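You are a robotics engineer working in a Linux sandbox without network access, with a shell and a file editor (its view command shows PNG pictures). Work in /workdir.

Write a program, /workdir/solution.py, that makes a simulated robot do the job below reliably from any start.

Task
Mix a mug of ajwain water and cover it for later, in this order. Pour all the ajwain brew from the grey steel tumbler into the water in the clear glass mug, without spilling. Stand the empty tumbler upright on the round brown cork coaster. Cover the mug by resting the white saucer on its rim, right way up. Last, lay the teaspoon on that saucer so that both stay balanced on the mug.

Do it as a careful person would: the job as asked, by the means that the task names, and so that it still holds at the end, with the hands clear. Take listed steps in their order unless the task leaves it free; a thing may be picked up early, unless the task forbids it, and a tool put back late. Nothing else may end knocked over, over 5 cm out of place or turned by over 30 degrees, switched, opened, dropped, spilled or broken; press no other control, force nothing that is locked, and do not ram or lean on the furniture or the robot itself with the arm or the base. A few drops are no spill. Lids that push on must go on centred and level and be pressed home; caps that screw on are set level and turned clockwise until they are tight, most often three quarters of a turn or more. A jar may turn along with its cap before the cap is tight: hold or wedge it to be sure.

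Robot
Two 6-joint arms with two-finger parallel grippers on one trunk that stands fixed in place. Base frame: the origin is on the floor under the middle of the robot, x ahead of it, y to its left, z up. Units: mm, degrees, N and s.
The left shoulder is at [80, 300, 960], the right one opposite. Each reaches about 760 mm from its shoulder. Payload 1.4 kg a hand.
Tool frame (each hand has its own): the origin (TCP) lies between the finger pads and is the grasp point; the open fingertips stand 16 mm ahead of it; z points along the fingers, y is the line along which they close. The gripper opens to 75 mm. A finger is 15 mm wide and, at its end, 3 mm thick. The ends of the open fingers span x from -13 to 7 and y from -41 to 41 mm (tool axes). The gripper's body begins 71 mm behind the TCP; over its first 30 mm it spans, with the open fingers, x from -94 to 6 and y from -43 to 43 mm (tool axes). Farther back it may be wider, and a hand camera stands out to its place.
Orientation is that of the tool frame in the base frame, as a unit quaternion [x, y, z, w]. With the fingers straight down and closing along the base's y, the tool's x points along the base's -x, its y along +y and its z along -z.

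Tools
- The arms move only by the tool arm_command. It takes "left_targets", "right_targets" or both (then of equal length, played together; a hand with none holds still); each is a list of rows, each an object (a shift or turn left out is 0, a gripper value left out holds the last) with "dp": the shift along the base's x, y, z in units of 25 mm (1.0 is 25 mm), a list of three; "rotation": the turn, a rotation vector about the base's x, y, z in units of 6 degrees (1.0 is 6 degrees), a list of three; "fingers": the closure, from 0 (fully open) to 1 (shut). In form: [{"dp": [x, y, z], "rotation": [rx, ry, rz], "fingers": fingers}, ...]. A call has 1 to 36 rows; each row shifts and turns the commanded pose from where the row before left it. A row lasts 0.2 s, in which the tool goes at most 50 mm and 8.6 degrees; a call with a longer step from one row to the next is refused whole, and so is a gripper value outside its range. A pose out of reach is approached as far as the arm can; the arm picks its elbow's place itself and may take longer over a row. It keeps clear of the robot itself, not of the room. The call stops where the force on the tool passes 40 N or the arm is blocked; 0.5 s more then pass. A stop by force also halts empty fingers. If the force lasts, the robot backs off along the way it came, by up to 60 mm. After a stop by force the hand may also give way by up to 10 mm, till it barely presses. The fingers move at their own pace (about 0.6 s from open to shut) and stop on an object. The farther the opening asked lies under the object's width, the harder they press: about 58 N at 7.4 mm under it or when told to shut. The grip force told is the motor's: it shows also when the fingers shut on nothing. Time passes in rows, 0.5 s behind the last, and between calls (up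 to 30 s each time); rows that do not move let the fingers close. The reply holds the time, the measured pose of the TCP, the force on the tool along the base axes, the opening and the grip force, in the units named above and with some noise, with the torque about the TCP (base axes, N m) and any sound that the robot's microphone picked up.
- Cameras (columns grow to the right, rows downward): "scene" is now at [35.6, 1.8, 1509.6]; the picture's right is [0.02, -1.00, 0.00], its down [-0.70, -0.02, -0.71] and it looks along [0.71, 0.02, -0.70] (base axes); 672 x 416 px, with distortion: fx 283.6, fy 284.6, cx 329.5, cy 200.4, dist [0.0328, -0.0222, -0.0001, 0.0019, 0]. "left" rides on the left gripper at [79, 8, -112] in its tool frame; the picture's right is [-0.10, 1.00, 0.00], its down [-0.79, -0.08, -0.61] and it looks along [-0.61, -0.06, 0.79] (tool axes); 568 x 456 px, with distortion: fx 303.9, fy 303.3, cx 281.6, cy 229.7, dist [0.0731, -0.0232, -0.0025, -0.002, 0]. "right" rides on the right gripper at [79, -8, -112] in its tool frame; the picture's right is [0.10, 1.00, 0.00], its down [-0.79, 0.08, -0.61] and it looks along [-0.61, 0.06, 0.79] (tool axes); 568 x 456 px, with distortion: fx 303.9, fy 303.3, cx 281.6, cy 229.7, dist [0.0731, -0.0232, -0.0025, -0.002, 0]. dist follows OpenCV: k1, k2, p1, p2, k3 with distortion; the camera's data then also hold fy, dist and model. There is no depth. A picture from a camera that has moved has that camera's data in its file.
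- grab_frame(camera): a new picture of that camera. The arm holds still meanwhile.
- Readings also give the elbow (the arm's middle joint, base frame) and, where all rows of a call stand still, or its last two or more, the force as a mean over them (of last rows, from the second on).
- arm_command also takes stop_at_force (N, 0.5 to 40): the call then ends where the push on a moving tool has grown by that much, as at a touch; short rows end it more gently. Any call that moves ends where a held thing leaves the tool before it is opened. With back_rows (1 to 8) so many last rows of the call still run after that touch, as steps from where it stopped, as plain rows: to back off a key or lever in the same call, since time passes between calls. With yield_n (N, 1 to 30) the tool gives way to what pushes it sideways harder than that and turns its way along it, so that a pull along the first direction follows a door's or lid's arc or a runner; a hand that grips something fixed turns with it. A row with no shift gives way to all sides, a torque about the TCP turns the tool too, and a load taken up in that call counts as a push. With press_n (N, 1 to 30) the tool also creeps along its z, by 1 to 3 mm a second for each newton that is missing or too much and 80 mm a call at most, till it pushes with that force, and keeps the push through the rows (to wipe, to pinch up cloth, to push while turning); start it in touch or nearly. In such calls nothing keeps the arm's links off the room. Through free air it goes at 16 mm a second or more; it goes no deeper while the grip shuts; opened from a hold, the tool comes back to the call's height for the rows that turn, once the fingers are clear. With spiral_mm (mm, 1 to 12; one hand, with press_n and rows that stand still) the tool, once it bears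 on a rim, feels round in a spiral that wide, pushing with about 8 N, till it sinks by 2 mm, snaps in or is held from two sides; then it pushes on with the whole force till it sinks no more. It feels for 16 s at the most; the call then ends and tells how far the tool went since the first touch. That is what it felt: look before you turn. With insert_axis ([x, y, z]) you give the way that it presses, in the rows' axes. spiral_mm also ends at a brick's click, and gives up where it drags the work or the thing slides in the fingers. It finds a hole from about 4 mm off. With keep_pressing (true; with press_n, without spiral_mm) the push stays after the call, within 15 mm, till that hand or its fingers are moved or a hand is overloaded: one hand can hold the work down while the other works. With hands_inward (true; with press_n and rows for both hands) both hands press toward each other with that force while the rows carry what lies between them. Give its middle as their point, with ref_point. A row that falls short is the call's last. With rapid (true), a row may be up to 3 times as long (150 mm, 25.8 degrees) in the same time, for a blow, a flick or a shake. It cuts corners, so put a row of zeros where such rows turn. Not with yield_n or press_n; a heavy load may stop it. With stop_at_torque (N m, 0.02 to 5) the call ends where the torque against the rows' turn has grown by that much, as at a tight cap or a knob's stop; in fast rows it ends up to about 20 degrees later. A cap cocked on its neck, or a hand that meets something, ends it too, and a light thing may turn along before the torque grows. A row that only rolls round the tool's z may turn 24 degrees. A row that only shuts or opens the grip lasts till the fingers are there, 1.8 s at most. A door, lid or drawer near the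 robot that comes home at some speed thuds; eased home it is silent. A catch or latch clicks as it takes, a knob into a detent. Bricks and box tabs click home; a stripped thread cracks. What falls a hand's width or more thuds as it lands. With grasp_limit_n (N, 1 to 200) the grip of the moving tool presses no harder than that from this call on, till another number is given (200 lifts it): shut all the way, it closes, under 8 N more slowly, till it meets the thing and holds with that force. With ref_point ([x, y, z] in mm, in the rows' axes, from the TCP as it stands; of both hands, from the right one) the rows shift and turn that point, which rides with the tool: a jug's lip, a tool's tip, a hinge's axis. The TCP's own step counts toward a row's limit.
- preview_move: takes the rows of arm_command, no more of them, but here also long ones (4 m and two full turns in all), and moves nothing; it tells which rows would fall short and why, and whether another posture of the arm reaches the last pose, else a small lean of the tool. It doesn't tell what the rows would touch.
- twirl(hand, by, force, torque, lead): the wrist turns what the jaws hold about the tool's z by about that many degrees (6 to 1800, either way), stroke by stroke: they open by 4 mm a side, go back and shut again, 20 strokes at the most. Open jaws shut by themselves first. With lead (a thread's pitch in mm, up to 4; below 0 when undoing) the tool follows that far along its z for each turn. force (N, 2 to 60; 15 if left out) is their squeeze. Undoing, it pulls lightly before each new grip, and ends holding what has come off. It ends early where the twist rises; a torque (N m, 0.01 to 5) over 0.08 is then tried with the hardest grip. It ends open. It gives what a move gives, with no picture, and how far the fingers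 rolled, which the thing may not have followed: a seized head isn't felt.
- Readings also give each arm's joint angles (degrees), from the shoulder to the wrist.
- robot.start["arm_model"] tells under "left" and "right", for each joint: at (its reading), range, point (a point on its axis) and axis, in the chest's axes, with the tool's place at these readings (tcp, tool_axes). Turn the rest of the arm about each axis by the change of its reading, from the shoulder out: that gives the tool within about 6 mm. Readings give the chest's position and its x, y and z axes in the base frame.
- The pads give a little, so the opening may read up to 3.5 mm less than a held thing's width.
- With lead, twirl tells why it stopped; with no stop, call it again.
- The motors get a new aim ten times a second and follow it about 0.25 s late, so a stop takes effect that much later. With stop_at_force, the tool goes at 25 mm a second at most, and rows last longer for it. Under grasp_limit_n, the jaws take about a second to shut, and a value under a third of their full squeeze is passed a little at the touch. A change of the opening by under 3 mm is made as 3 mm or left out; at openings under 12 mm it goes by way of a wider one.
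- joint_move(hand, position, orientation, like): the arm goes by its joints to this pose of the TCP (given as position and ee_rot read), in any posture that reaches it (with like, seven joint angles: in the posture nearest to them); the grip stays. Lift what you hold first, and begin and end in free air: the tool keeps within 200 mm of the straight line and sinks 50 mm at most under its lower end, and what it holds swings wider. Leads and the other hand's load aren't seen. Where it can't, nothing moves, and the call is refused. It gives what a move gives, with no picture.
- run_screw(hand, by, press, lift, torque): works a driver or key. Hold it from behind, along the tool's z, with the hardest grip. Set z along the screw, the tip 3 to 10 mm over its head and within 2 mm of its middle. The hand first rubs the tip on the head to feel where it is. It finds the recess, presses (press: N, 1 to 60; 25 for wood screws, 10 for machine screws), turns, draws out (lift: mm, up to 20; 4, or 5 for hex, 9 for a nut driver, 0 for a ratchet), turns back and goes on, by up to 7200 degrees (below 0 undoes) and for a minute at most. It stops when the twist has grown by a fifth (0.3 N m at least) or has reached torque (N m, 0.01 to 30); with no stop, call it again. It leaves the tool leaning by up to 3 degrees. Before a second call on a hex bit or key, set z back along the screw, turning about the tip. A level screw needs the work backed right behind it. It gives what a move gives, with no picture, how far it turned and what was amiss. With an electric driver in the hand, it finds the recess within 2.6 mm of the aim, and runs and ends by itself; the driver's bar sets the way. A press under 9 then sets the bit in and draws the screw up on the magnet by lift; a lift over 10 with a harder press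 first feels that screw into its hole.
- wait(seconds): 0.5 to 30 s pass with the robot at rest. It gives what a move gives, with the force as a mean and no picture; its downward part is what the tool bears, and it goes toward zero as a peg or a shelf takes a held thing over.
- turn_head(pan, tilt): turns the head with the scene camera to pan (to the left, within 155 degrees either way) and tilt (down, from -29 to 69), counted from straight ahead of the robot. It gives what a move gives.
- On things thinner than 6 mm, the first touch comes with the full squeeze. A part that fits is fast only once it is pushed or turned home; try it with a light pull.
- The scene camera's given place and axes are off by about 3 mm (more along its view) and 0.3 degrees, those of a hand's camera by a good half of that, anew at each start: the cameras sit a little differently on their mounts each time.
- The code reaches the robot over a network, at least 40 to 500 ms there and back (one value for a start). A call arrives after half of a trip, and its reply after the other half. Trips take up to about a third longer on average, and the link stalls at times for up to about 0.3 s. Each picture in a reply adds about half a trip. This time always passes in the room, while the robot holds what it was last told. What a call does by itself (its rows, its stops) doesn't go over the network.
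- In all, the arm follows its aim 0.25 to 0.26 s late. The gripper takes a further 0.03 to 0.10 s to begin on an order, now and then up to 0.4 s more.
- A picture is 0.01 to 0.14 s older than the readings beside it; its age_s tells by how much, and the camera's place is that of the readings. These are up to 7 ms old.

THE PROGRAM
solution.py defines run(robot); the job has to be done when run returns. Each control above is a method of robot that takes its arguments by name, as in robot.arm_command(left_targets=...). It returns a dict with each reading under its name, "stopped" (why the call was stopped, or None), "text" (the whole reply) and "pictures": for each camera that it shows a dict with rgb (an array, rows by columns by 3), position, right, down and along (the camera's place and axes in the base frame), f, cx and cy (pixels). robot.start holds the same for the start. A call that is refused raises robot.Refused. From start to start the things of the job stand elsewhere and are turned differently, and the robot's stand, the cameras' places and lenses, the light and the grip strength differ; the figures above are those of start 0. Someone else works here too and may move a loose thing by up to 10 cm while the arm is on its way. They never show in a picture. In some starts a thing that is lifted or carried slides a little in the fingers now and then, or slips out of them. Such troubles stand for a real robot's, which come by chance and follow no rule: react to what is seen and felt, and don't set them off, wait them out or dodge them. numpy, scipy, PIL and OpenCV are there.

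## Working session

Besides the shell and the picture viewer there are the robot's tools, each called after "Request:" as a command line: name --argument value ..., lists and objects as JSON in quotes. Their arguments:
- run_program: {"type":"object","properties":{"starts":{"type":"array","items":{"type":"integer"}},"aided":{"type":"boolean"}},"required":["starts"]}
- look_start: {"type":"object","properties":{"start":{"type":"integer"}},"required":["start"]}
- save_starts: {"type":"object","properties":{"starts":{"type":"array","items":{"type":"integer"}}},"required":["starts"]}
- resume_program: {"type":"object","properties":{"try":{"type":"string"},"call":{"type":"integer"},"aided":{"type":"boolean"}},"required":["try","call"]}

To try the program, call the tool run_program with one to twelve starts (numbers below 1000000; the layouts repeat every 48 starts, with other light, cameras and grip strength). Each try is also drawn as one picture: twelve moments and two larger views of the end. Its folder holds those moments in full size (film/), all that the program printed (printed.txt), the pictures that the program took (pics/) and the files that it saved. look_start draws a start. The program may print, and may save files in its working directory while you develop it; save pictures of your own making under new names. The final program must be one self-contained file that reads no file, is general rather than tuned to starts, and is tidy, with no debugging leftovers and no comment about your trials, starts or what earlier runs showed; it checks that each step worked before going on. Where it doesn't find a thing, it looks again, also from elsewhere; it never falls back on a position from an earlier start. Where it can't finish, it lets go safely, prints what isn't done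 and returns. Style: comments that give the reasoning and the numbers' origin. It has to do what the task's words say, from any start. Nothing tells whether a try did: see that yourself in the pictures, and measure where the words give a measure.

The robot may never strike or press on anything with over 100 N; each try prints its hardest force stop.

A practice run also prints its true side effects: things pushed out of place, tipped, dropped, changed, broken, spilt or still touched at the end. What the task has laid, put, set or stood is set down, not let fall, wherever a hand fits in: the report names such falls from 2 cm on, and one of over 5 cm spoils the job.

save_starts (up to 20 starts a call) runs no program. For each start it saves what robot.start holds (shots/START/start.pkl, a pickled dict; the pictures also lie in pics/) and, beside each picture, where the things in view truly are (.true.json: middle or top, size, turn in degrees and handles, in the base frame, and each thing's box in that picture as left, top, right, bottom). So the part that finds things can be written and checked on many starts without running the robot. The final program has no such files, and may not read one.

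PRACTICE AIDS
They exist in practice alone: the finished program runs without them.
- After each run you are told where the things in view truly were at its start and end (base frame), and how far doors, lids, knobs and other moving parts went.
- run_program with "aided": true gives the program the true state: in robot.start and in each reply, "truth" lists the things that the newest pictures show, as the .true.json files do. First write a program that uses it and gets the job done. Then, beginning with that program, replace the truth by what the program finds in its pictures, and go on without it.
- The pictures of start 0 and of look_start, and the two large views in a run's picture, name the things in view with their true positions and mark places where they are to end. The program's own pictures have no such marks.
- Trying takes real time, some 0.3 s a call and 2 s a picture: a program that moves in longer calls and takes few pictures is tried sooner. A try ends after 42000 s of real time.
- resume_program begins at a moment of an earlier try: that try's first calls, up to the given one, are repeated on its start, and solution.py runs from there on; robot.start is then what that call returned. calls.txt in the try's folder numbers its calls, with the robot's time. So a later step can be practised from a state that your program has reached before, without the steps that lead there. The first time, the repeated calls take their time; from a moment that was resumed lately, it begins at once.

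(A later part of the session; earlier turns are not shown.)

```bash
cd /workdir; ls -la . src dev runs | head -80; cat src/p1.py
```

```text
.:
total 36
drwxr-xr-x  8 agent agent 4096 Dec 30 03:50 .
drwxr-xr-x 22 root  root  4096 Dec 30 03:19 ..
drwxr-xr-x  2 agent agent 4096 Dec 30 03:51 dev
drwxr-xr-x  2 agent agent 4096 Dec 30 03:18 pics
drwxr-xr-x  9 agent agent 4096 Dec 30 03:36 runs
drwxr-xr-x 62 agent agent 4096 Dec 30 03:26 shots
-rw-r--r--  1 agent agent 3610 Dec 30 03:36 solution.py
drwxr-xr-x  2 agent agent 4096 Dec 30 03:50 src
drwxr-xr-x  3 agent agent 4096 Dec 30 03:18 start0

dev:
total 6852
drwxr-xr-x 2 agent agent    4096 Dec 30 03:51 .
drwxr-xr-x 8 agent agent    4096 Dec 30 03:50 ..
-rw-r--r-- 1 agent agent     653 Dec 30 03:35 a2.py
-rw-r--r-- 1 agent agent     693 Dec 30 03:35 a3.py
-rw-r--r-- 1 agent agent    3615 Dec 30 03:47 a4.py
-rw-r--r-- 1 agent agent    2051 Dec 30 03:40 a5.py
-rw-r--r-- 1 agent agent    1641 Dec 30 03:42 a6.py
-rw-r--r-- 1 agent agent    1165 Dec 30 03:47 a7.py
-rw-r--r-- 1 agent agent    1432 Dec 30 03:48 a8.py
-rw-r--r-- 1 agent agent    1824 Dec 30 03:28 base.py
-rw-r--r-- 1 agent agent    1307 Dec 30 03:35 cam.py
-rw-r--r-- 1 agent agent     783 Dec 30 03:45 crops.py
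-rw-r--r-- 1 agent agent    1131 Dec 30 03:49 crops2.py
-rw-r--r-- 1 agent agent    2552 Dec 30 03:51 det.py
-rw-r--r-- 1 agent agent    1899 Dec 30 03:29 e1.py
-rw-r--r-- 1 agent agent    2066 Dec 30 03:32 e2.py
-rw-r--r-- 1 agent agent    1786 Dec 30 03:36 e3.py
-rw-r--r-- 1 agent agent 4014165 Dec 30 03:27 m1.png
-rw-r--r-- 1 agent agent     554 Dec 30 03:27 mont.py
-rw-r--r-- 1 agent agent  804602 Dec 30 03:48 obs.pkl
-rw-r--r-- 1 agent agent 1198810 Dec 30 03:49 t.png
-rw-r--r-- 1 agent agent     753 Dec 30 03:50 t1.py
-rw-r--r-- 1 agent agent     605 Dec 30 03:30 tile.py
-rw-r--r-- 1 agent agent  907370 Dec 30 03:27 z.png

runs:
total 36
drwxr-xr-x 9 agent agent 4096 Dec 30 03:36 .
drwxr-xr-x 8 agent agent 4096 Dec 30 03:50 ..
drwxr-xr-x 4 agent agent 4096 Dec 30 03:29 004_start0
drwxr-xr-x 4 agent agent 4096 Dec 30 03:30 005_start0
drwxr-xr-x 4 agent agent 4096 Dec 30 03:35 006_start0
drwxr-xr-x 4 agent agent 4096 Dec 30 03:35 006_start8
drwxr-xr-x 4 agent agent 4096 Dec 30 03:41 007_start0
drwxr-xr-x 4 agent agent 4096 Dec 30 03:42 007_start13
drwxr-xr-x 4 agent agent 4096 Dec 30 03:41 007_start4

src:
total 20
drwxr-xr-x 2 agent agent 4096 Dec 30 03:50 .
drwxr-xr-x 8 agent agent 4096 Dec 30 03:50 ..
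-rw-r--r-- 1 agent agent 9402 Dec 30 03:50 p1.py
import itertools

import cv2
import numpy as np
from scipy.spatial.transform import Rotation

# Units: mm, degrees, N. Poses are 4x4 matrices; most helpers take whole stacks of them.
COUNTER = 910.0                        # height of the worktop
SIDES = {"left": 1, "right": -1}       # sign of each shoulder's y
OPEN = 75.0                            # the gripper's full opening


class Trouble(Exception):
    """A step cannot be carried out, or did not work."""


# ---------------------------------------------------------------- geometry

def shift(x=0.0, y=0.0, z=0.0):
    x, y, z = np.broadcast_arrays(x, y, z)
    pose = np.broadcast_to(np.eye(4), x.shape + (4, 4)).copy()
    pose[..., :3, 3] = np.stack([x, y, z], -1)
    return pose


def turn(axis, degrees):
    i, j = {"x": (1, 2), "y": (2, 0), "z": (0, 1)}[axis]
    angle = np.radians(degrees)
    pose = shift(0 * angle)
    pose[..., i, i] = pose[..., j, j] = np.cos(angle)
    pose[..., j, i], pose[..., i, j] = np.sin(angle), -np.sin(angle)
    return pose


def nudge(step):
    """The pose that is a shift (first three numbers) and a rotation vector (last three)."""
    pose = shift(*step[:3])
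    pose[:3, :3] = cv2.Rodrigues(np.radians(step[3:6]))[0]
    return pose


def step_of(pose):
    """The inverse of nudge."""
    return np.r_[pose[:3, 3], Rotation.from_matrix(pose[:3, :3]).as_rotvec(degrees=True)]


def inverse(pose):
    return np.linalg.inv(pose)


def carry(pose, points):
    return np.asarray(points, float) @ np.swapaxes(pose[..., :3, :3], -1, -2) + pose[..., None, :3, 3]


def place(pose):
    return pose[..., :3, 3]


def lean(pose):
    """Angle of the pose's z axis from the vertical."""
    return np.degrees(np.arccos(np.clip(pose[..., 2, 2], -1, 1)))


def bearing(vector):
    return np.degrees(np.arctan2(vector[..., 1], vector[..., 0]))


def wrap(degrees):
    return (degrees + 180) % 360 - 180


def length(vector):
    return np.linalg.norm(vector, axis=-1)


def grid(*axes):
    """Every combination of the given values, as one flat array for each axis."""
    return [a.ravel().astype(float) for a in np.meshgrid(*axes, indexing="ij")]


def arc(radius, height, start=-180, end=180, count=48):
    angle = np.radians(start + (end - start) * (np.arange(count) + 0.5) / count)
    return np.column_stack([radius * np.cos(angle), radius * np.sin(angle), np.full(count, float(height))])


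def aim(heading, pitch, roll=0.0):
    """Tool orientation: fingers along the heading, pitched below the horizontal. At roll 0 they
    close sideways and the hand camera hangs underneath."""
    return turn("z", heading) @ turn("y", pitch) @ turn("x", roll) @ turn("y", 90.0)


class Picture:
    """One frame with its lens. The pose is the one given with it, errors included."""

    def __init__(self, camera, data):
        self.camera = camera
        self.rgb = cv2.GaussianBlur(np.asarray(data["rgb"], np.float32), (0, 0), 0.7)
        self.pose = shift(*data["position"])
        axes = np.column_stack([data["right"], data["down"], data["along"]])
        self.pose[:3, :3] = Rotation.from_matrix(axes).as_matrix()
        self.focal = np.array([data["f"], data["fy"]], float)
        self.centre = np.array([data["cx"], data["cy"]], float)
        self.dist = np.array(data["dist"], float)
        self.size = np.array(self.rgb.shape[1::-1])

    def pixels(self, points):
        """Where points, given in the camera's own frame, show. Those behind it land far outside."""
        depth = np.maximum(points[..., 2], 1.0)
        x, y = points[..., 0] / depth, points[..., 1] / depth
        k1, k2, p1, p2, k3 = self.dist
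        r2 = np.minimum(x * x + y * y, 2.5)          # the lens polynomial only holds in the picture
        gain = 1 + r2 * (k1 + r2 * (k2 + r2 * k3))
        bent = [x * gain + 2 * p1 * x * y + p2 * (r2 + 2 * x * x), y * gain + 2 * p2 * x * y + p1 * (r2 + 2 * y * y)]
        return np.stack(bent, -1) * self.focal + self.centre

    def inside(self, pixels, border=3):
        return ((pixels > border) & (pixels < self.size - 1 - border)).all(-1)


def sample(image, pixels):
    """The image's values at any array of pixel places, interpolated."""
    flat = pixels.reshape(-1, 2).astype(np.float32)
    rows = np.pad(flat, ((0, 1024 - len(flat) % 1024), (0, 0))).reshape(-1, 1024, 2)   # remap wants a 2-D map
    values = cv2.remap(image, rows, None, cv2.INTER_LINEAR, borderMode=cv2.BORDER_REPLICATE)
    return values.reshape((-1,) + image.shape[2:])[:len(flat)].reshape(pixels.shape[:-1] + image.shape[2:])


# ---------------------------------------------------------------- kinematics

class Chain:
    """One arm in closed form. A posture is six angles: the heading of the arm's plane, the pitch of
    the upper arm, the bends of the elbow and of the wrist in that plane, the wrist's yaw and roll."""

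    def __init__(self, model, chest):
        real = [0, 1, 3, 4, 5, 6]                    # the list of seven holds one dummy joint
        points = np.array(model["point"])[real] + chest
        axes = np.array(model["axis"])[real]
        tool = shift(*(np.array(model["tcp"]) + chest))
        tool[:3, :3] = Rotation.from_matrix(np.array(model["tool_axes"]).T).as_matrix()
        wrist = points[5] + axes[5] * ((points[4] - points[5]) @ axes[5])    # where the last two axes cross
        self.base = np.r_[points[0, :2], points[1, 2]]
        self.links = [length(a - b) for a, b in itertools.pairwise([self.base, *points[1:4], wrist])]
        self.flange = shift(*-carry(inverse(tool), [wrist])[0])
        posture = self.solve(tool)[0]
        frames = self.frames(posture)
        sense = np.sign([axis @ frame[:3, k] for axis, frame, k in zip(axes, frames, (2, 1, 1, 1, 2, 0))])
        ends = posture[:, None] + sense[:, None] * (np.array(model["range"])[real] - np.array(model["at"])[real, None])
        self.low, self.high = ends.min(1), ends.max(1)
        self.low[2] = 9.0      # a straighter elbow is singular, and would add under 2 mm of reach

    def frames(self, posture):
        """The frames after each of the six joints, and the tool's."""
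        angle = np.moveaxis(posture, -1, 0)
        frames = [shift(*self.base) @ turn("z", angle[0])]
        for link, axis, value in zip(self.links + [0.0], "yyyzx", angle[1:]):
            frames.append(frames[-1] @ shift(link) @ turn(axis, value))
        return frames + [frames[-1] @ turn("y", 90.0) @ self.flange]

    def solve(self, tool):
        """The elbow-up posture for a tool pose, and how far the arm is too short for it."""
        wrist = tool @ inverse(self.flange)
        offset = place(wrist) - self.base
        heading = bearing(offset)
        m = turn("z", -heading) @ wrist @ turn("y", -90.0)
        pitch = np.arctan2(-m[..., 2, 0], m[..., 0, 0])
        yaw = np.arcsin(np.clip(m[..., 1, 0], -1, 1))
        roll = np.arctan2(-m[..., 1, 2], m[..., 1, 1])
        shoulder, upper, fore, last = self.links
        out = length(offset[..., :2]) - shoulder - last * np.cos(pitch)
        up = offset[..., 2] + last * np.sin(pitch)
        span = np.hypot(out, up)
        elbow = np.arccos(np.clip((span ** 2 - upper ** 2 - fore ** 2) / (2 * upper * fore), -1, 1))
        lift = -np.arctan2(up, out) - np.arctan2(fore * np.sin(elbow), upper + fore * np.cos(elbow))
        angles = np.degrees(np.stack([lift, elbow, pitch - lift - elbow, yaw, roll], -1))
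        return np.concatenate([heading[..., None], wrap(angles)], -1), np.maximum(span - upper - fore, 0)

    def slack(self, posture):
        """Degrees left to the nearest joint limit."""
        return np.minimum(posture - self.low, self.high - posture).min(-1)

    def bend(self, posture, error, load):
        """What the joints truly stand beyond their readings: a zero error each (error[:6]), and sag
        under the weight's torque (error[6:10], degrees per N m, for the joints that carry it)."""
        frames = self.frames(posture)
        joints = [place(f) for f in frames]
        hand = place(frames[6] @ shift(-44, 0, -100))
        # Rough weights of upper arm, forearm, wrist and hand; the sag rates were fitted with these.
        weights = [((joints[1] + joints[2]) / 2, 14), ((joints[2] + joints[3]) / 2, 10), (joints[4], 8),
                   (hand, 7), (joints[6], load)]
        bend = np.broadcast_to(error[:6], posture.shape).copy()
        for joint, axis in ((1, 1), (2, 1), (3, 1), (4, 2)):
            lever = sum(newtons * (point - joints[joint]) for point, newtons in weights[joint - 1:]) / 1000
            about = frames[joint][..., :3, axis]
            bend[..., joint] += error[5 + joint] * (lever[..., 0] * about[..., 1] - lever[..., 1] * about[..., 0])
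        return bend

    def footing(self, error):
        """How the arm's mount is shifted (error[10:13]) and tipped (error[13:15])."""
        return shift(*self.base) @ nudge(np.r_[error[10:15], 0]) @ shift(*-self.base)

    def true_pose(self, posture, error, load):
        return self.footing(error) @ self.frames(posture + self.bend(posture, error, load))[-1]

    def true_posture(self, tool, error, load):
        """The readings at which the tool truly has this pose, and their slack (below 0: no such)."""
        posture, short = self.solve(inverse(self.footing(error)) @ tool)
        posture = posture - self.bend(posture, error, load)
        return posture, self.slack(posture) - short
```

```bash
cd /workdir; cat dev/det.py; cat dev/base.py; cat dev/e3.py; cat dev/tile.py
```

```text
import sys,pickle,time,json; sys.path.insert(0,'src')
from p1 import *
np.set_printoptions(precision=2,suppress=True,linewidth=200)
def wall(radius, low, high, count=5):
    return np.array([[0, side*radius, z] for side in (1,-1) for z in np.linspace(low, high, count)],float)
def probes(name):
    # (channel, cap, weight, bright, [dark...])
    if name=='saucer':
        return [(0,1.0,.6,arc(69,18,count=20),[arc(82,19,count=20)]),(0,1.0,.4,arc(30,6,count=10),[arc(88,19,count=10)])]
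    if name=='coaster':
        return [(1,.35,.5,arc(44,6,count=20),[arc(57,4,count=20)]),(0,.8,.3,arc(44,6,count=20),[arc(57,4,count=20)]),(1,.35,.2,arc(20,6,count=8),[arc(62,4,count=8)])]
    if name=='tumbler':
        return [(0,.7,.4,arc(35.5,91,-90,90,12),[arc(25,91,-90,90,12)]),
                (0,.5,.2,arc(35.5,91,-90,90,12),[arc(46,91,-90,90,12)]),
                (0,.5,.4,arc(36,93,90,270,12),[arc(27,93,90,270,12),arc(45,93,90,270,12)]),
                ]
    if name=='mug':
        return [(0,.5,.4,arc(34,4,100,260,12),[arc(45,0,100,260,12)]),
                (0,.4,.3,wall(35,12,75),[wall(45,12,75)]),
                (0,.4,.2,arc(18,25,count=10),[arc(70,25,count=10)]),
                (0,.15,.1,arc(37,90,-80,80,10),[arc(47,90,-80,80,10)])]
def channels(pic):
    l=np.log(pic.rgb+10)
    return [l.mean(2),l[...,0]-l[...,2]]
def score(pic,name,x,y):
    eye=place(pic.pose); P=inverse(pic.pose)@shift(x,y,COUNTER)@turn('z',np.degrees(np.arctan2(y-eye[1],x-eye[0])))
    ch=channels(pic); tot=0
    for c,cap,w,hi,los in probes(name):
        f=lambda X: sample(ch[c],pic.pixels(carry(P,X)))
        tot=tot+w*np.clip((f(hi)-np.max([f(l) for l in los],0))/cap,-1,1).mean(-1)
    return tot
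N={'saucer':'saucer','coaster':'coaster','tumbler':'steel tumbler','mug':'rim of the glass mug'}
if __name__=='__main__':
  x,y=grid(np.arange(260,900,4),np.arange(-560,560,4)); k=np.hypot(x-60,abs(y)-300)<880; x,y=x[k],y[k]
  for s in range(60):
    d=pickle.load(open(f'shots/{s}/start.pkl','rb')); T={t['name']:t for t in json.load(open(f'shots/{s}/pics/000_scene.true.json'))['things']}
    pic=Picture('scene',d['pictures']['scene']); o=f'{s:2d}';t0=time.time()
    for n in N:
        c=np.array(T[N[n]].get('centre') or T[N[n]]['top'])[:2]; sc=score(pic,n,x,y); near=np.hypot(x-c[0],y-c[1])
        i=np.argmax(np.where(near<20,sc,-9)); j=np.argmax(np.where(near>45,sc,-9))
        o+=' | %s %.2f(%3d,%3d) vs %.2f@%4d,%4d%s'%(n[:3],sc[i],x[i]-c[0],y[i]-c[1],sc[j],x[j],y[j],'!!' if sc[j]>sc[i]-.05 else '  ')
    print(o)
  print(time.time()-t0)
import numpy as np, cv2, time
from scipy.spatial.transform import Rotation as Rot
from scipy.optimize import least_squares
UP=np.array([0,0,1.])
def rv(v): return Rot.from_rotvec(np.asarray(v,float)).as_matrix()
def logR(R): return Rot.from_matrix(R).as_rotvec()
def tool_R(az,pitch,roll=0):
    """fingers point along azimuth az, pitch below horizontal; roll 0: camera underneath / toward the robot"""
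    a,t=np.radians([az,pitch])
    z=np.array([np.cos(a)*np.cos(t),np.sin(a)*np.cos(t),-np.sin(t)])
    y=np.array([-np.sin(a),np.cos(a),0])
    return np.column_stack([np.cross(y,z),y,z])@rv([0,0,np.radians(roll)])
class Kin:
    def __init__(s,m,chest):
        k=[0,1,3,4,5,6]
        s.at=np.array(m['at'])[k]; s.rng=np.array(m['range'])[k]
        s.pt=np.array(m['point'])[k]+chest; s.ax=np.array(m['axis'])[k]
        s.ax/=np.linalg.norm(s.ax,axis=1)[:,None]
        s.p0=np.array(m['tcp'])+chest; s.R0=Rot.from_matrix(np.array(m['tool_axes']).T).as_matrix()
    def fk(s,q,full=False):
        R=np.eye(3);t=np.zeros(3);P=[];A=[]
        for i in range(6):
            P.append(R@s.pt[i]+t);A.append(R@s.ax[i])
            Ri=cv2.Rodrigues(s.ax[i]*np.radians(q[i]-s.at[i]))[0]
            t=t+R@(s.pt[i]-Ri@s.pt[i]);R=R@Ri
        p=R@s.p0+t
        return (p,R@s.R0,np.array(P),np.array(A)) if full else (p,R@s.R0)
    def ik(s,p,R,q0,it=40,margin=0):
        q=np.array(q0,float)
        for _ in range(it):
            pp,RR,P,A=s.fk(q,True)
            e=np.r_[p-pp,200*cv2.Rodrigues(R@RR.T)[0].ravel()]
            if np.abs(e).max()<0.05: break
            J=np.vstack([np.cross(A,pp-P).T,200*A.T])
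            d=np.degrees(np.linalg.solve(J.T@J+30*np.eye(6),J.T@e))
            d*=min(1,25/np.abs(d).max())
            q=np.clip(q+d,s.rng[:,0]+margin,s.rng[:,1]-margin)
        return q,np.linalg.norm(e)
def run(robot):
    import pickle
    log=[]
    s=robot.start
    T={x['name']:x for x in s['truth']}
    rng=np.random.default_rng(2)
    K={h:Kin(s['arm_model'][h],np.array(s['chest position'])) for h in('left','right')}
    st={'r':s}
    def jm(h,p,R):
        try: r=robot.joint_move(hand=h,position=list(map(float,p)),orientation=list(map(float,Rot.from_matrix(R).as_quat())))
        except robot.Refused as e:
            print(e); return False
        st['r']=r; return True
    def g(c):
        r=robot.grab_frame(camera=c); log.append((c,st['r'],r))
    def vis(h,p,R,X):
        c=p+R@np.array([79,0,-112.]); C=R@np.array([[0,1,0],[-.79,0,-.61],[-.61,0,.79]]).T
        Y=(X-c)@C
        u=Y[:2]/Y[2]*304
        return Y[2]>0 and abs(u[0])<230 and -190<u[1]<-20
    P=[np.array(T[n]['centre'],float) for n in ('saucer','coaster','steel tumbler')]; P[2][2]=1003
    for h,sg in (('left',1),('right',-1)):
        n=0
        for it in range(200000):
            p=np.array([rng.uniform(330,700),sg*rng.uniform(-50,400),rng.uniform(1000,1160)])
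            az=np.degrees(np.arctan2(p[1]-300*sg,p[0]-60))
            R=tool_R(az+rng.uniform(-50,50),rng.uniform(20,80),rng.uniform(-100,100))
            pts=p+np.array([[0,0,16],[90,0,-115],[-94,60,-70],[-94,-60,-70],[6,60,-70],[6,-60,-70]])@R.T
            near=min(np.linalg.norm(p[:2]-T[k]['centre'][:2]) for k in ('steel tumbler','glass mug'))
            if pts[:,2].min()<1035: continue
            if sum(vis(h,p,R,X) for X in P)<2: continue
            q,e=K[h].ik(p,R,K[h].at,margin=5)
            if e>1: continue
            if not jm(h,p,R): continue
            g(h); n+=1
            if n>=24: break
        jm(h,[300,sg*420,1060],tool_R(sg*20,70))
    g('scene')
    pickle.dump((s,log),open('log.pkl','wb'))
import cv2,sys,numpy as np,os
out,n,sc=sys.argv[1],int(sys.argv[2]),float(sys.argv[3])
ims=[]
for f in sys.argv[4:]:
    im=cv2.imread(f)
    if sc!=1: im=cv2.resize(im,None,fx=sc,fy=sc,interpolation=cv2.INTER_CUBIC if sc>1 else cv2.INTER_AREA)
    cv2.putText(im,os.path.basename(f)[:-4],(5,18),0,0.55,(0,255,255),1)
    ims.append(im)
h=max(i.shape[0] for i in ims);w=max(i.shape[1] for i in ims)
ims=[cv2.copyMakeBorder(i,0,h-i.shape[0],0,w-i.shape[1],0) for i in ims]
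while len(ims)%n: ims.append(np.zeros_like(ims[0]))
cv2.imwrite(out,np.vstack([np.hstack(ims[i:i+n]) for i in range(0,len(ims),n)]))
```

```bash
cd /workdir; cat dev/a4.py; cat dev/a8.py; cat shots/0/pics/000_scene.true.json | head -c 3500; ls runs/007_start0/pics | head -80 | tr '\n' ' '
```

```text
from cam import *
np.set_printoptions(precision=1,suppress=True,linewidth=200)
def hand_mask(cam,p,R,w):
    m=np.zeros(cam.rgb.shape[:2],np.uint8)
    def hull(P):
        cv2.fillConvexPoly(m,cv2.convexHull(np.round(cam.proj(p+np.array(P,float)@R.T)).astype(np.int32)),1)
    for s in(1,-1):
        hull([[x,s*(w/2+y),z] for x,y,z in[(7,0,16),(-13,0,16),(7,3,16),(-13,3,16),(8,0,-68),(8,25,-68),(-70,0,-68),(-70,25,-68)]])
    hull([[x,y,z] for x in(8,-60) for y in(-55,55) for z in(-68,-100)])
    return cv2.dilate(m,np.ones((15,15)))>0
def samp(im,uv): return map_coordinates(im,[uv[...,1],uv[...,0]],order=1,mode='nearest')
def fitpose(cam,p,R,T,dbg=None,x0=None):
    rgb=cv2.GaussianBlur(cam.rgb.astype(np.float32),(0,0),0.8); g=rgb.mean(2); o=rgb[...,0]-rgb[...,2]
    mask=hand_mask(cam,p,R,75); H,W=g.shape
    C=[(circ([*T['saucer']['centre'][:2],929.3],75),g/150,'s'),(circ([*T['coaster']['centre'][:2],916],50),o/70,'c'),(circ([*T['steel tumbler']['centre'][:2],1002.5],37.5),g/100,'t')]
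    def P(x,X):
        D=rv(np.radians(x[3:])); return cam.proj(X,D@cam.R,p+x[:3]+D@(cam.c-p))
    def geo(x):
        out=[]
        for X,im,k in C:
            u=P(x,X); t=np.roll(u,-1,0)-np.roll(u,1,0); n=np.column_stack([t[:,1],-t[:,0]]); n/=np.linalg.norm(n,axis=1)[:,None]+1e-9
            if ((u-u.mean(0))*n).sum()<0: n=-n
            ok=(u[:,0]>6)&(u[:,0]<W-7)&(u[:,1]>6)&(u[:,1]<H-7)&((X-cam.c)@cam.R[:,2]>30)
            ok[ok]=~mask[u[ok,1].astype(int),u[ok,0].astype(int)]
            d=X-X.mean(0); v=cam.c-X.mean(0); near=d[:,:2]@v[:2]/np.linalg.norm(d,axis=1)/np.linalg.norm(v[:2])
            if k in 'ct': ok&=near<0.2
            out.append((X[ok],u[ok],n[ok],im,k))
        return out
    def score(x):
        s=0
        for X,u,n,im,k in geo(x):
            s+=np.clip(samp(im,u-3*n)-samp(im,u+3*n),-.3,.8).sum()*(0.5 if k=='t' else 1)
        return s
    best=x0 if x0 is not None else max((np.r_[0,0,0,cam.R@[a,b,0]] for a in np.arange(-8,8.1,.8) for b in np.arange(-8,8.1,.8)),key=score)
    x=best; 
    for w in(10,8,6,4,3,2,2):
        obs=[]
        for X,u,n,im,k in geo(x):
            if len(X)<8: continue
            ts=np.arange(-w,w+.01,.25); pr=u[:,None]+n[:,None]*ts[None,:,None]
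            e=samp(im,pr-n[:,None]*.7)-samp(im,pr+n[:,None]*.7); j=e.argmax(1); ok=(e.max(1)>.12)&(j>0)&(j<len(ts)-1)
            if ok.sum()>=8: obs.append((X[ok],pr[np.arange(len(j)),j][ok],n[ok],k))
        if not obs: return None
        f=lambda x: np.concatenate([((P(x,X)-u)*n).sum(1)/.5 for X,u,n,k in obs]+[x/[12,12,12,6,6,6]])
        r=least_squares(f,x,loss='cauchy',f_scale=max(1,w/2)); x=r.x
    cov=np.linalg.inv(r.jac.T@r.jac)
    if dbg is not None:
        im=cv2.cvtColor(cam.rgb,cv2.COLOR_RGB2BGR).copy()
        for X,u,n,_,k in geo(x):
            for a in u: cv2.circle(im,tuple(int(round(b)) for b in a),1,(0,255,0),-1)
        dbg.append(im)
    return x,cov,{k:len(X) for X,u,n,k in obs},np.median(abs(r.fun))*.5,obs
if __name__=='__main__':
  for run in sys.argv[1:]:
    s,log=pickle.load(open(run+'/log.pkl','rb')); T=things(s); res=[];dbg=[]
    for h,st,r in log:
        if h=='scene': continue
        cam=Cam(r['pictures'][h]); p=np.array(st[h+'_position']);R=Rot.from_quat(st[h+'_ee_rot']).as_matrix()
        f=fitpose(cam,p,R,T,dbg)
        if f is None: continue
        q=np.array(st[h+'_joint angles'])[[0,1,3,4,5,6]]
        res.append((h,q,p,R,f,np.array(st[h+'_wrist_force'])))
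        if run==sys.argv[1]: print(h,p,q,'err',f[0],'sd',np.sqrt(np.diag(f[1]))[:3],f[2],round(f[3],2))
    pickle.dump((s['arm_model'],res),open(run+'/fits.pkl','wb'))
from a5 import *
ALL=pickle.load(open('dev/obs.pkl','rb'))
NAME={'s':'saucer','c':'coaster','t':'steel tumbler'}
for run,hand,am,T,x0,P in ALL:
    K=Kin(am,np.array([0,0,960.])); G=[grav(K,q) for _,q,_,_ in P]; N=[K.fk(q) for _,q,_,_ in P]
    def f(x):
        off,base,tilt,flex,mt,mr,dim,xy=np.split(x,[6,9,11,15,18,21,27]); out=[]
        for (cam,q,obs,F),g,(p,R) in zip(P,G,N):
            p2,R2=K.fk(q+off+np.r_[0,flex,0]*g); D=rv(np.radians(np.r_[tilt,0])); p2=K.pt[0]+D@(p2-K.pt[0])+base; R2=D@R2
            D=R2@R.T; c=p2+D@(cam.c-p)+R2@mt; C=D@cam.R@rv(np.radians(mr))
            for X,u,n,k in obs:
                i='sct'.index(k); c0=np.r_[T[NAME[k]]['centre'][:2],X[0,2]]; d=X-c0; d/=np.linalg.norm(d,axis=1)[:,None]
                Y=X+d*dim[2*i]+np.r_[xy[2*i:2*i+2],dim[2*i+1]]
                out.append(((cam.proj(Y,C,c)-u)*n).sum(1)/1.0)
        return np.concatenate(out+[x/sig])
    sig=np.r_[[3]*6,[20]*3,1,1,.1,.2,.5,1,[1.7]*3,[.2]*3,[1]*6,[.3]*6]
    x=np.r_[x0,np.zeros(24)]
    for it in range(6):
        r=f(x); J=np.column_stack([(f(x+1e-3*e)-r)/1e-3 for e in np.eye(len(x))]); w=1/(1+(r/.7)**2); w[-len(x):]=1
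        H=J.T@(J*w[:,None]); x=x-np.linalg.solve(H,J.T@(w*r))
    off,base,tilt,flex,mt,mr,dim,xy=np.split(x,[6,9,11,15,18,21,27])
    print(run[-7:],hand,'med px',np.round(np.median(abs(f(x)[:-len(x)])),2),'off',off,'base',base,'tilt',tilt,'flex',flex,'\n      mt',mt,'mr',mr,'dim',dim)
{"time_s": 0.0, "things": [{"name": "steel tumbler", "centre": [496.0, 105.0, 957.0], "size": [76.0, 74.0, 93.0], "yaw": -104.0, "tilt": 0, "foot_top_z": [910.0, 1003.0], "box": [273, 206, 305, 249]}, {"name": "glass mug", "centre": [638.0, -82.0, 955.0], "size": [108.0, 77.0, 90.0], "yaw": 169.0, "tilt": 0, "foot_top_z": [910.0, 1000.0], "handles": [[589.0, -72.0, 966.0]], "box": [348, 168, 377, 207]}, {"name": "coaster", "centre": [643.0, 210.0, 913.0], "size": [100.0, 100.0, 6.0], "yaw": -127.0, "tilt": 0, "foot_top_z": [910.0, 916.0], "box": [246, 188, 280, 212]}, {"name": "saucer", "centre": [598.0, -252.0, 920.0], "size": [150.0, 148.0, 20.0], "yaw": -147.0, "tilt": 0, "foot_top_z": [910.0, 930.0], "box": [395, 191, 450, 230]}, {"name": "rim of the glass mug", "top": [653.0, -85.0, 1000.0], "size": [78.0, 78.0], "yaw": -23.0}, {"name": "teaspoon", "centre": [401.0, -230.0, 918.0], "size": [149.0, 32.0, 15.0], "yaw": 153.0, "tilt": 0, "foot_top_z": [910.0, 925.0], "handles": [[420.0, -239.0, 917.0]], "box": [417, 251, 438, 300]}, {"name": "kitchen scale tare button", "centre": [628.0, 409.0, 929.0], "handles": [[628.0, 409.0, 931.0]], "moves": "slides", "axis": [0.0, 0.0, -1.0], "now": -0.0, "shut_open": [0.0, 2.0], "box": [190, 197, 197, 201]}]}000_left.json 000_left.png 000_right.json 000_right.png 000_scene.json 000_scene.png 002_left.json 002_left.png 004_left.json 004_left.png 007_left.json 007_left.png 009_left.json 009_left.png 011_left.json 011_left.png 014_left.json 014_left.png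 016_left.json 016_left.png 018_left.json 018_left.png 021_left.json 021_left.png 023_left.json 023_left.png 025_left.json 025_left.png 028_left.json 028_left.png 030_left.json 030_left.png 032_left.json 032_left.png 035_left.json 035_left.png 037_left.json 037_left.png 039_left.json 039_left.png 042_left.json 042_left.png 044_left.json 044_left.png 046_left.json 046_left.png 049_left.json 049_left.png 051_left.json 051_left.png 053_left.json 053_left.png 056_left.json 056_left.png 059_right.json 059_right.png 062_right.json 062_right.png 064_right.json 064_right.png 066_right.json 066_right.png 069_right.json 069_right.png 071_right.json 071_right.png 073_right.json 073_right.png 076_right.json 076_right.png 078_right.json 078_right.png 080_right.json 080_right.png 083_right.json 083_right.png 085_right.json 085_right.png 087_right.json 087_right.png 
```

View /workdir/start0/pics/000_scene.png

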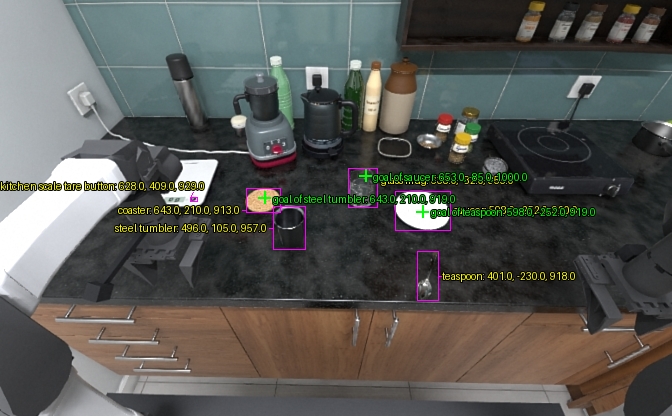

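```bash
cd /workdir; python dev/tile.py dev/t.png 3 1 runs/007_start0/pics/{002,009,016,023}_left.png runs/007_start0/pics/{059,064,069,076,083}_right.png
```

```text
(no output)
```

View /workdir/dev/t.png

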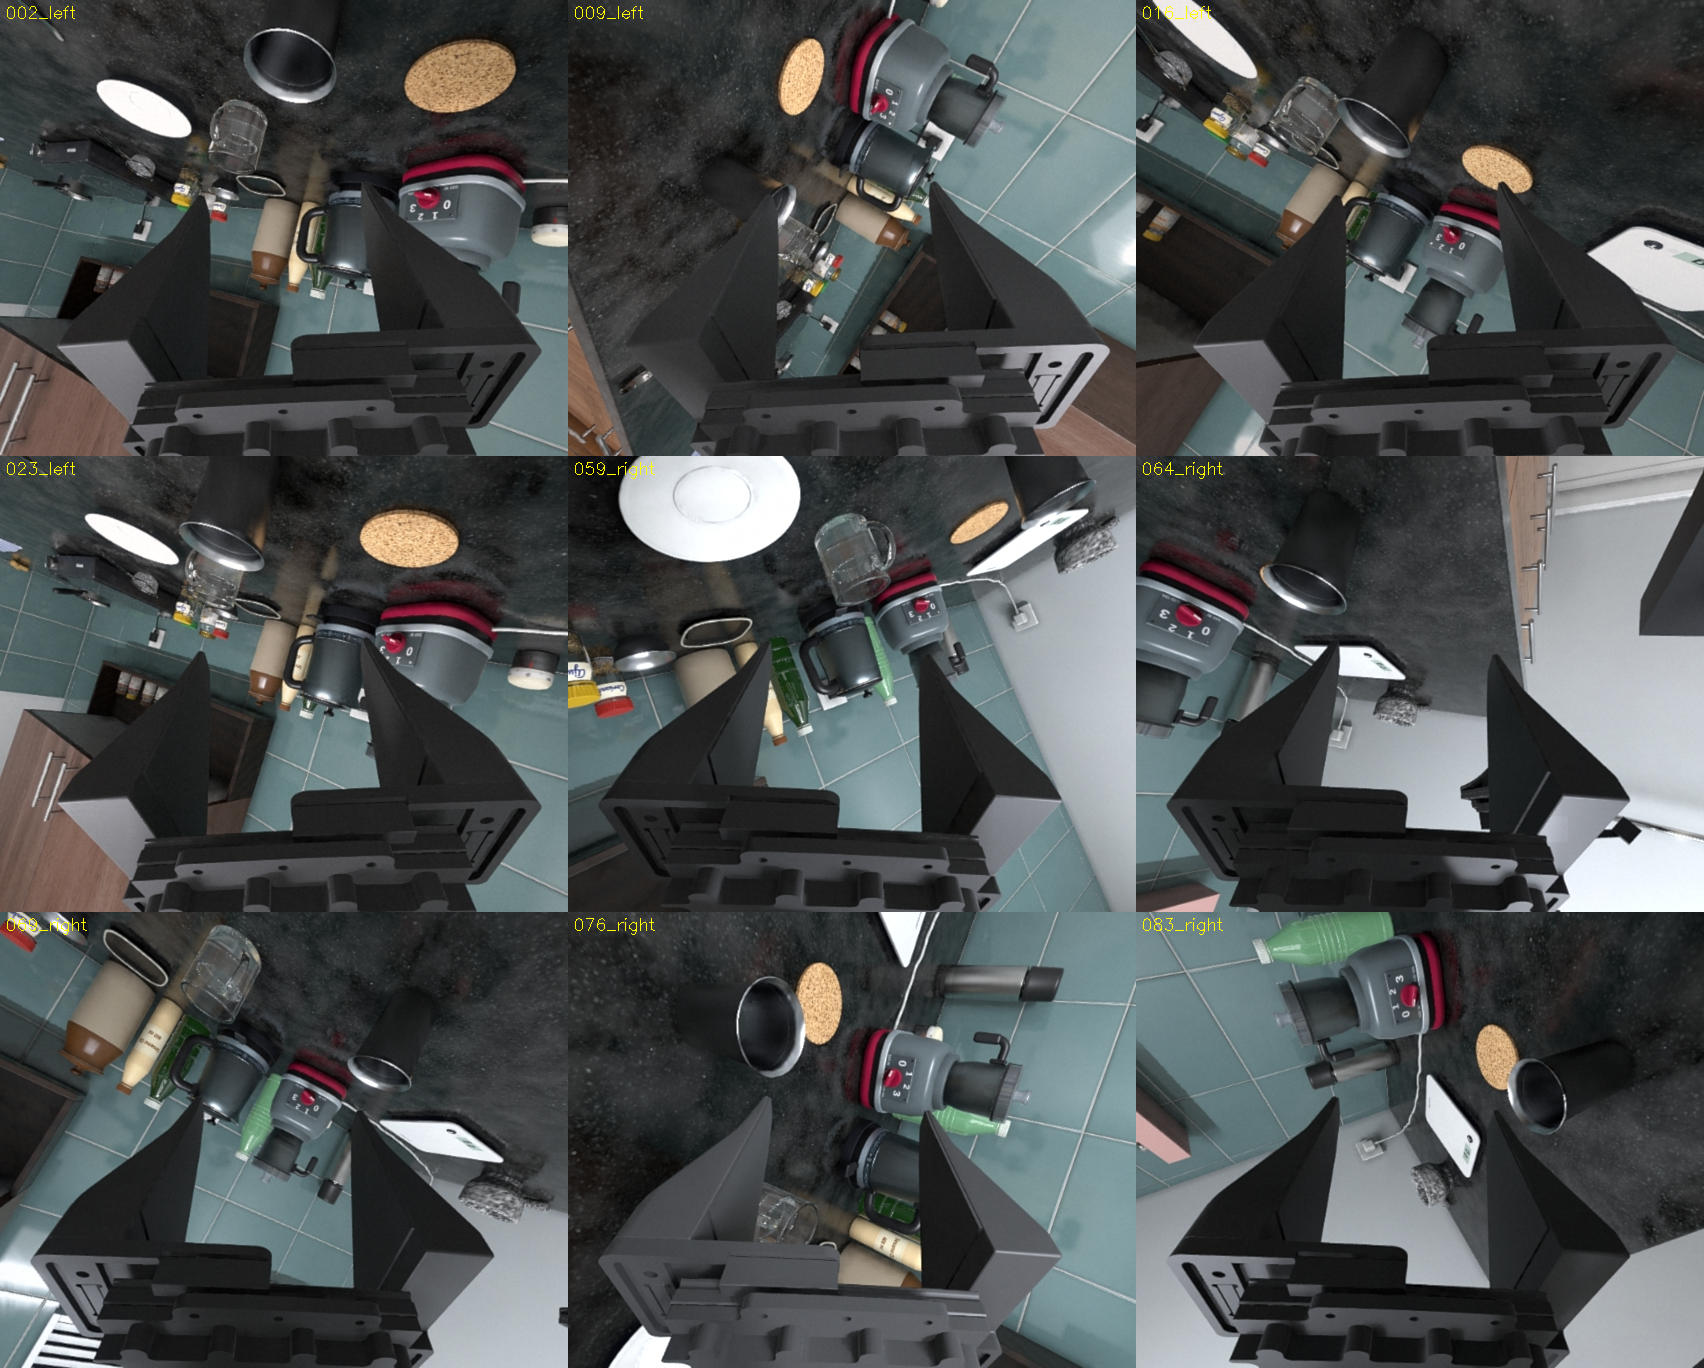

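```bash
cd /workdir; cat dev/crops2.py; cat dev/cam.py; python - <<'E'
import pickle
s,log=pickle.load(open('runs/007_start0/log.pkl','rb'))
print(s.keys()); print(log[0][1].keys()); print(log[0][2].keys()); print({k:(v if k!='rgb' else v.shape) for k,v in log[0][2]['pictures']['left'].items()})
print(log[0][1]['text'])
E
```

```text
from a5 import *
rows=[]
for name,key,half in [('steel tumbler','centre',70),('rim of the glass mug','top',70),('teaspoon','centre',85)]:
    ims=[]
    for run in ['runs/007_start0','runs/007_start4','runs/007_start13']:
        s,log=pickle.load(open(run+'/log.pkl','rb')); T=things(s); c=np.array(T[name][key]); c[2]=min(c[2],957); n=0
        for h,st,r in log:
            cam=Cam(r['pictures'][h]); 
            if h=='scene': continue
            u=cam.proj(c); v=c-cam.c
            if not(60<u[0]<510 and 50<u[1]<(200 if half==70 else 330) and v@cam.R[:,2]>0 and np.linalg.norm(v)<330): continue
            v/=np.linalg.norm(v); r=np.cross(v,UP); r/=np.linalg.norm(r); dn=np.cross(v,r)
            a=np.linspace(-half,half,300)
            uv=cam.proj(c+a[None,:,None]*r+a[:,None,None]*dn).astype(np.float32)
            im=cv2.remap(cam.rgb,uv[...,0],uv[...,1],cv2.INTER_CUBIC)
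            ims.append((255*(im[...,::-1]/255.)**.7).astype(np.uint8)); n+=1
            if n>=2: break
    while len(ims)<6: ims.append(np.zeros((300,300,3),np.uint8))
    rows+= [np.hstack(ims[:6])]
cv2.imwrite('dev/t.png',np.vstack(rows))
import sys,pickle; sys.path.insert(0,'/workdir/dev')
from base import *
from scipy.ndimage import map_coordinates
class Cam:
    def __init__(s,p):
        s.rgb=p['rgb']; s.c=np.array(p['position'],float)
        s.R=Rot.from_matrix(np.column_stack([p['right'],p['down'],p['along']])).as_matrix()
        s.f=np.array([p['f'],p['fy']]);s.pp=np.array([p['cx'],p['cy']]);s.d=np.array(p['dist'],float)
    def proj(s,X,R=None,c=None):
        R=s.R if R is None else R; c=s.c if c is None else c
        Y=(np.asarray(X,float)-c)@R; z=np.maximum(Y[...,2],1); x=Y[...,0]/z;y=Y[...,1]/z
        r=np.minimum(x*x+y*y,2.5);k1,k2,p1,p2,k3=s.d; g=1+r*(k1+r*(k2+r*k3))
        return np.stack([x*g+2*p1*x*y+p2*(r+2*x*x),y*g+p1*(r+2*y*y)+2*p2*x*y],-1)*s.f+s.pp
    def ray(s,uv):
        K=np.array([[s.f[0],0,s.pp[0]],[0,s.f[1],s.pp[1]],[0,0,1]])
        n=cv2.undistortPoints(np.asarray(uv,float).reshape(-1,1,2),K,s.d).reshape(-1,2)
        return np.column_stack([n,np.ones(len(n))])@s.R.T
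    def plane(s,uv,z):
        d=s.ray(uv); return s.c+d*((z-s.c[2])/d[:,2])[:,None]
def circ(c,r,n=72):
    a=np.arange(n)*2*np.pi/n
    return np.array(c,float)+r*np.column_stack([np.cos(a),np.sin(a),0*a])
def things(r):
    t=r['truth']
    if isinstance(t,dict): t=t.get('things',t)
    return {x['name']:x for x in t}
dict_keys(['stopped', 'text', 'clock', 'left_position', 'left_ee_rot', 'left_wrist_force', 'left_ft_torque', 'left_grip_width', 'left_grip_force', 'left_joint angles', 'left_elbow', 'right_position', 'right_ee_rot', 'right_wrist_force', 'right_ft_torque', 'right_grip_width', 'right_grip_force', 'right_joint angles', 'right_elbow', 'chest position', 'chest axes', 'head pan, tilt', 'truth', 'pictures', 'arm_model'])
dict_keys(['stopped', 'text', 'clock', 'left_position', 'left_ee_rot', 'left_wrist_force', 'left_ft_torque', 'left_grip_width', 'left_grip_force', 'left_joint angles', 'left_elbow', 'right_position', 'right_ee_rot', 'right_wrist_force', 'right_ft_torque', 'right_grip_width', 'right_grip_force', 'right_joint angles', 'right_elbow', 'chest position', 'chest axes', 'head pan, tilt', 'truth', 'pictures'])
dict_keys(['stopped', 'text', 'taken', 'truth', 'pictures'])
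{'position': array([ 321.4,  239. , 1178.4]), 'right': array([ 0.4389,  0.8614, -0.2558]), 'down': array([0.3065, 0.1241, 0.9437]), 'along': array([ 0.8447, -0.4926, -0.2095]), 'f': 303.9, 'cx': 281.6, 'cy': 229.7, 'fy': 303.3, 'dist': array([ 0.0731, -0.0232, -0.0025, -0.002 ,  0.    ]), 'model': 'radial', 'age_s': 0.024, 'rgb': (456, 568, 3)}
clock: 1.3
left_position: [434.2, 171.0, 1142.5]
left_ee_rot: [0.129, 0.926, -0.21, 0.286]
left_wrist_force: [-7.0, 0.3, -8.1]
left_ft_torque: [0.03, -0.1, 0.0]
left_grip_width: 75.0
left_grip_force: 0.0
left_joint angles: [9.8, 12.8, 0.0, 58.6, 72.3, 67.9, 1.2]
left_elbow: [137.0, 286.8, 1217.1]
right_position: [234.8, -460.6, 1034.7]
right_ee_rot: [0.005, 1.0, 0.001, -0.004]
right_wrist_force: [0.2, 1.6, 0.6]
right_ft_torque: [-0.02, -0.01, 0.01]
right_grip_width: 75.0
right_grip_force: 0.1
right_joint angles: [-36.2, 1.4, 0.0, 90.8, 88.3, 90.2, -35.6]
right_elbow: [81.0, -315.9, 1224.2]
chest position: [-0.1, 0.1, 960.0]
chest axes: [[1.0, 0.0, 0.0], [0.0, 1.0, 0.0], [0.0, 0.0, 1.0]]
head pan, tilt: [1.3, 44.6]
```

```bash
cd /workdir/dev; sed -i "s#'runs/#'../runs/#g; s#dev/t.png#t.png#" crops2.py; python crops2.py; sed -i "s#'../runs/#'runs/#g" crops2.py; python - <<'E'
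import pickle,sys
s,log=pickle.load(open('../runs/007_start0/log.pkl','rb'))
print(log[0][2]['taken'], log[0][2]['text'])
print(log[1][1].keys())
E
```

```text
 taken
dict_keys(['stopped', 'text', 'clock', 'left_position', 'left_ee_rot', 'left_wrist_force', 'left_ft_torque', 'left_grip_width', 'left_grip_force', 'left_joint angles', 'left_elbow', 'right_position', 'right_ee_rot', 'right_wrist_force', 'right_ft_torque', 'right_grip_width', 'right_grip_force', 'right_joint angles', 'right_elbow', 'chest position', 'chest axes', 'head pan, tilt', 'truth', 'pictures'])
```

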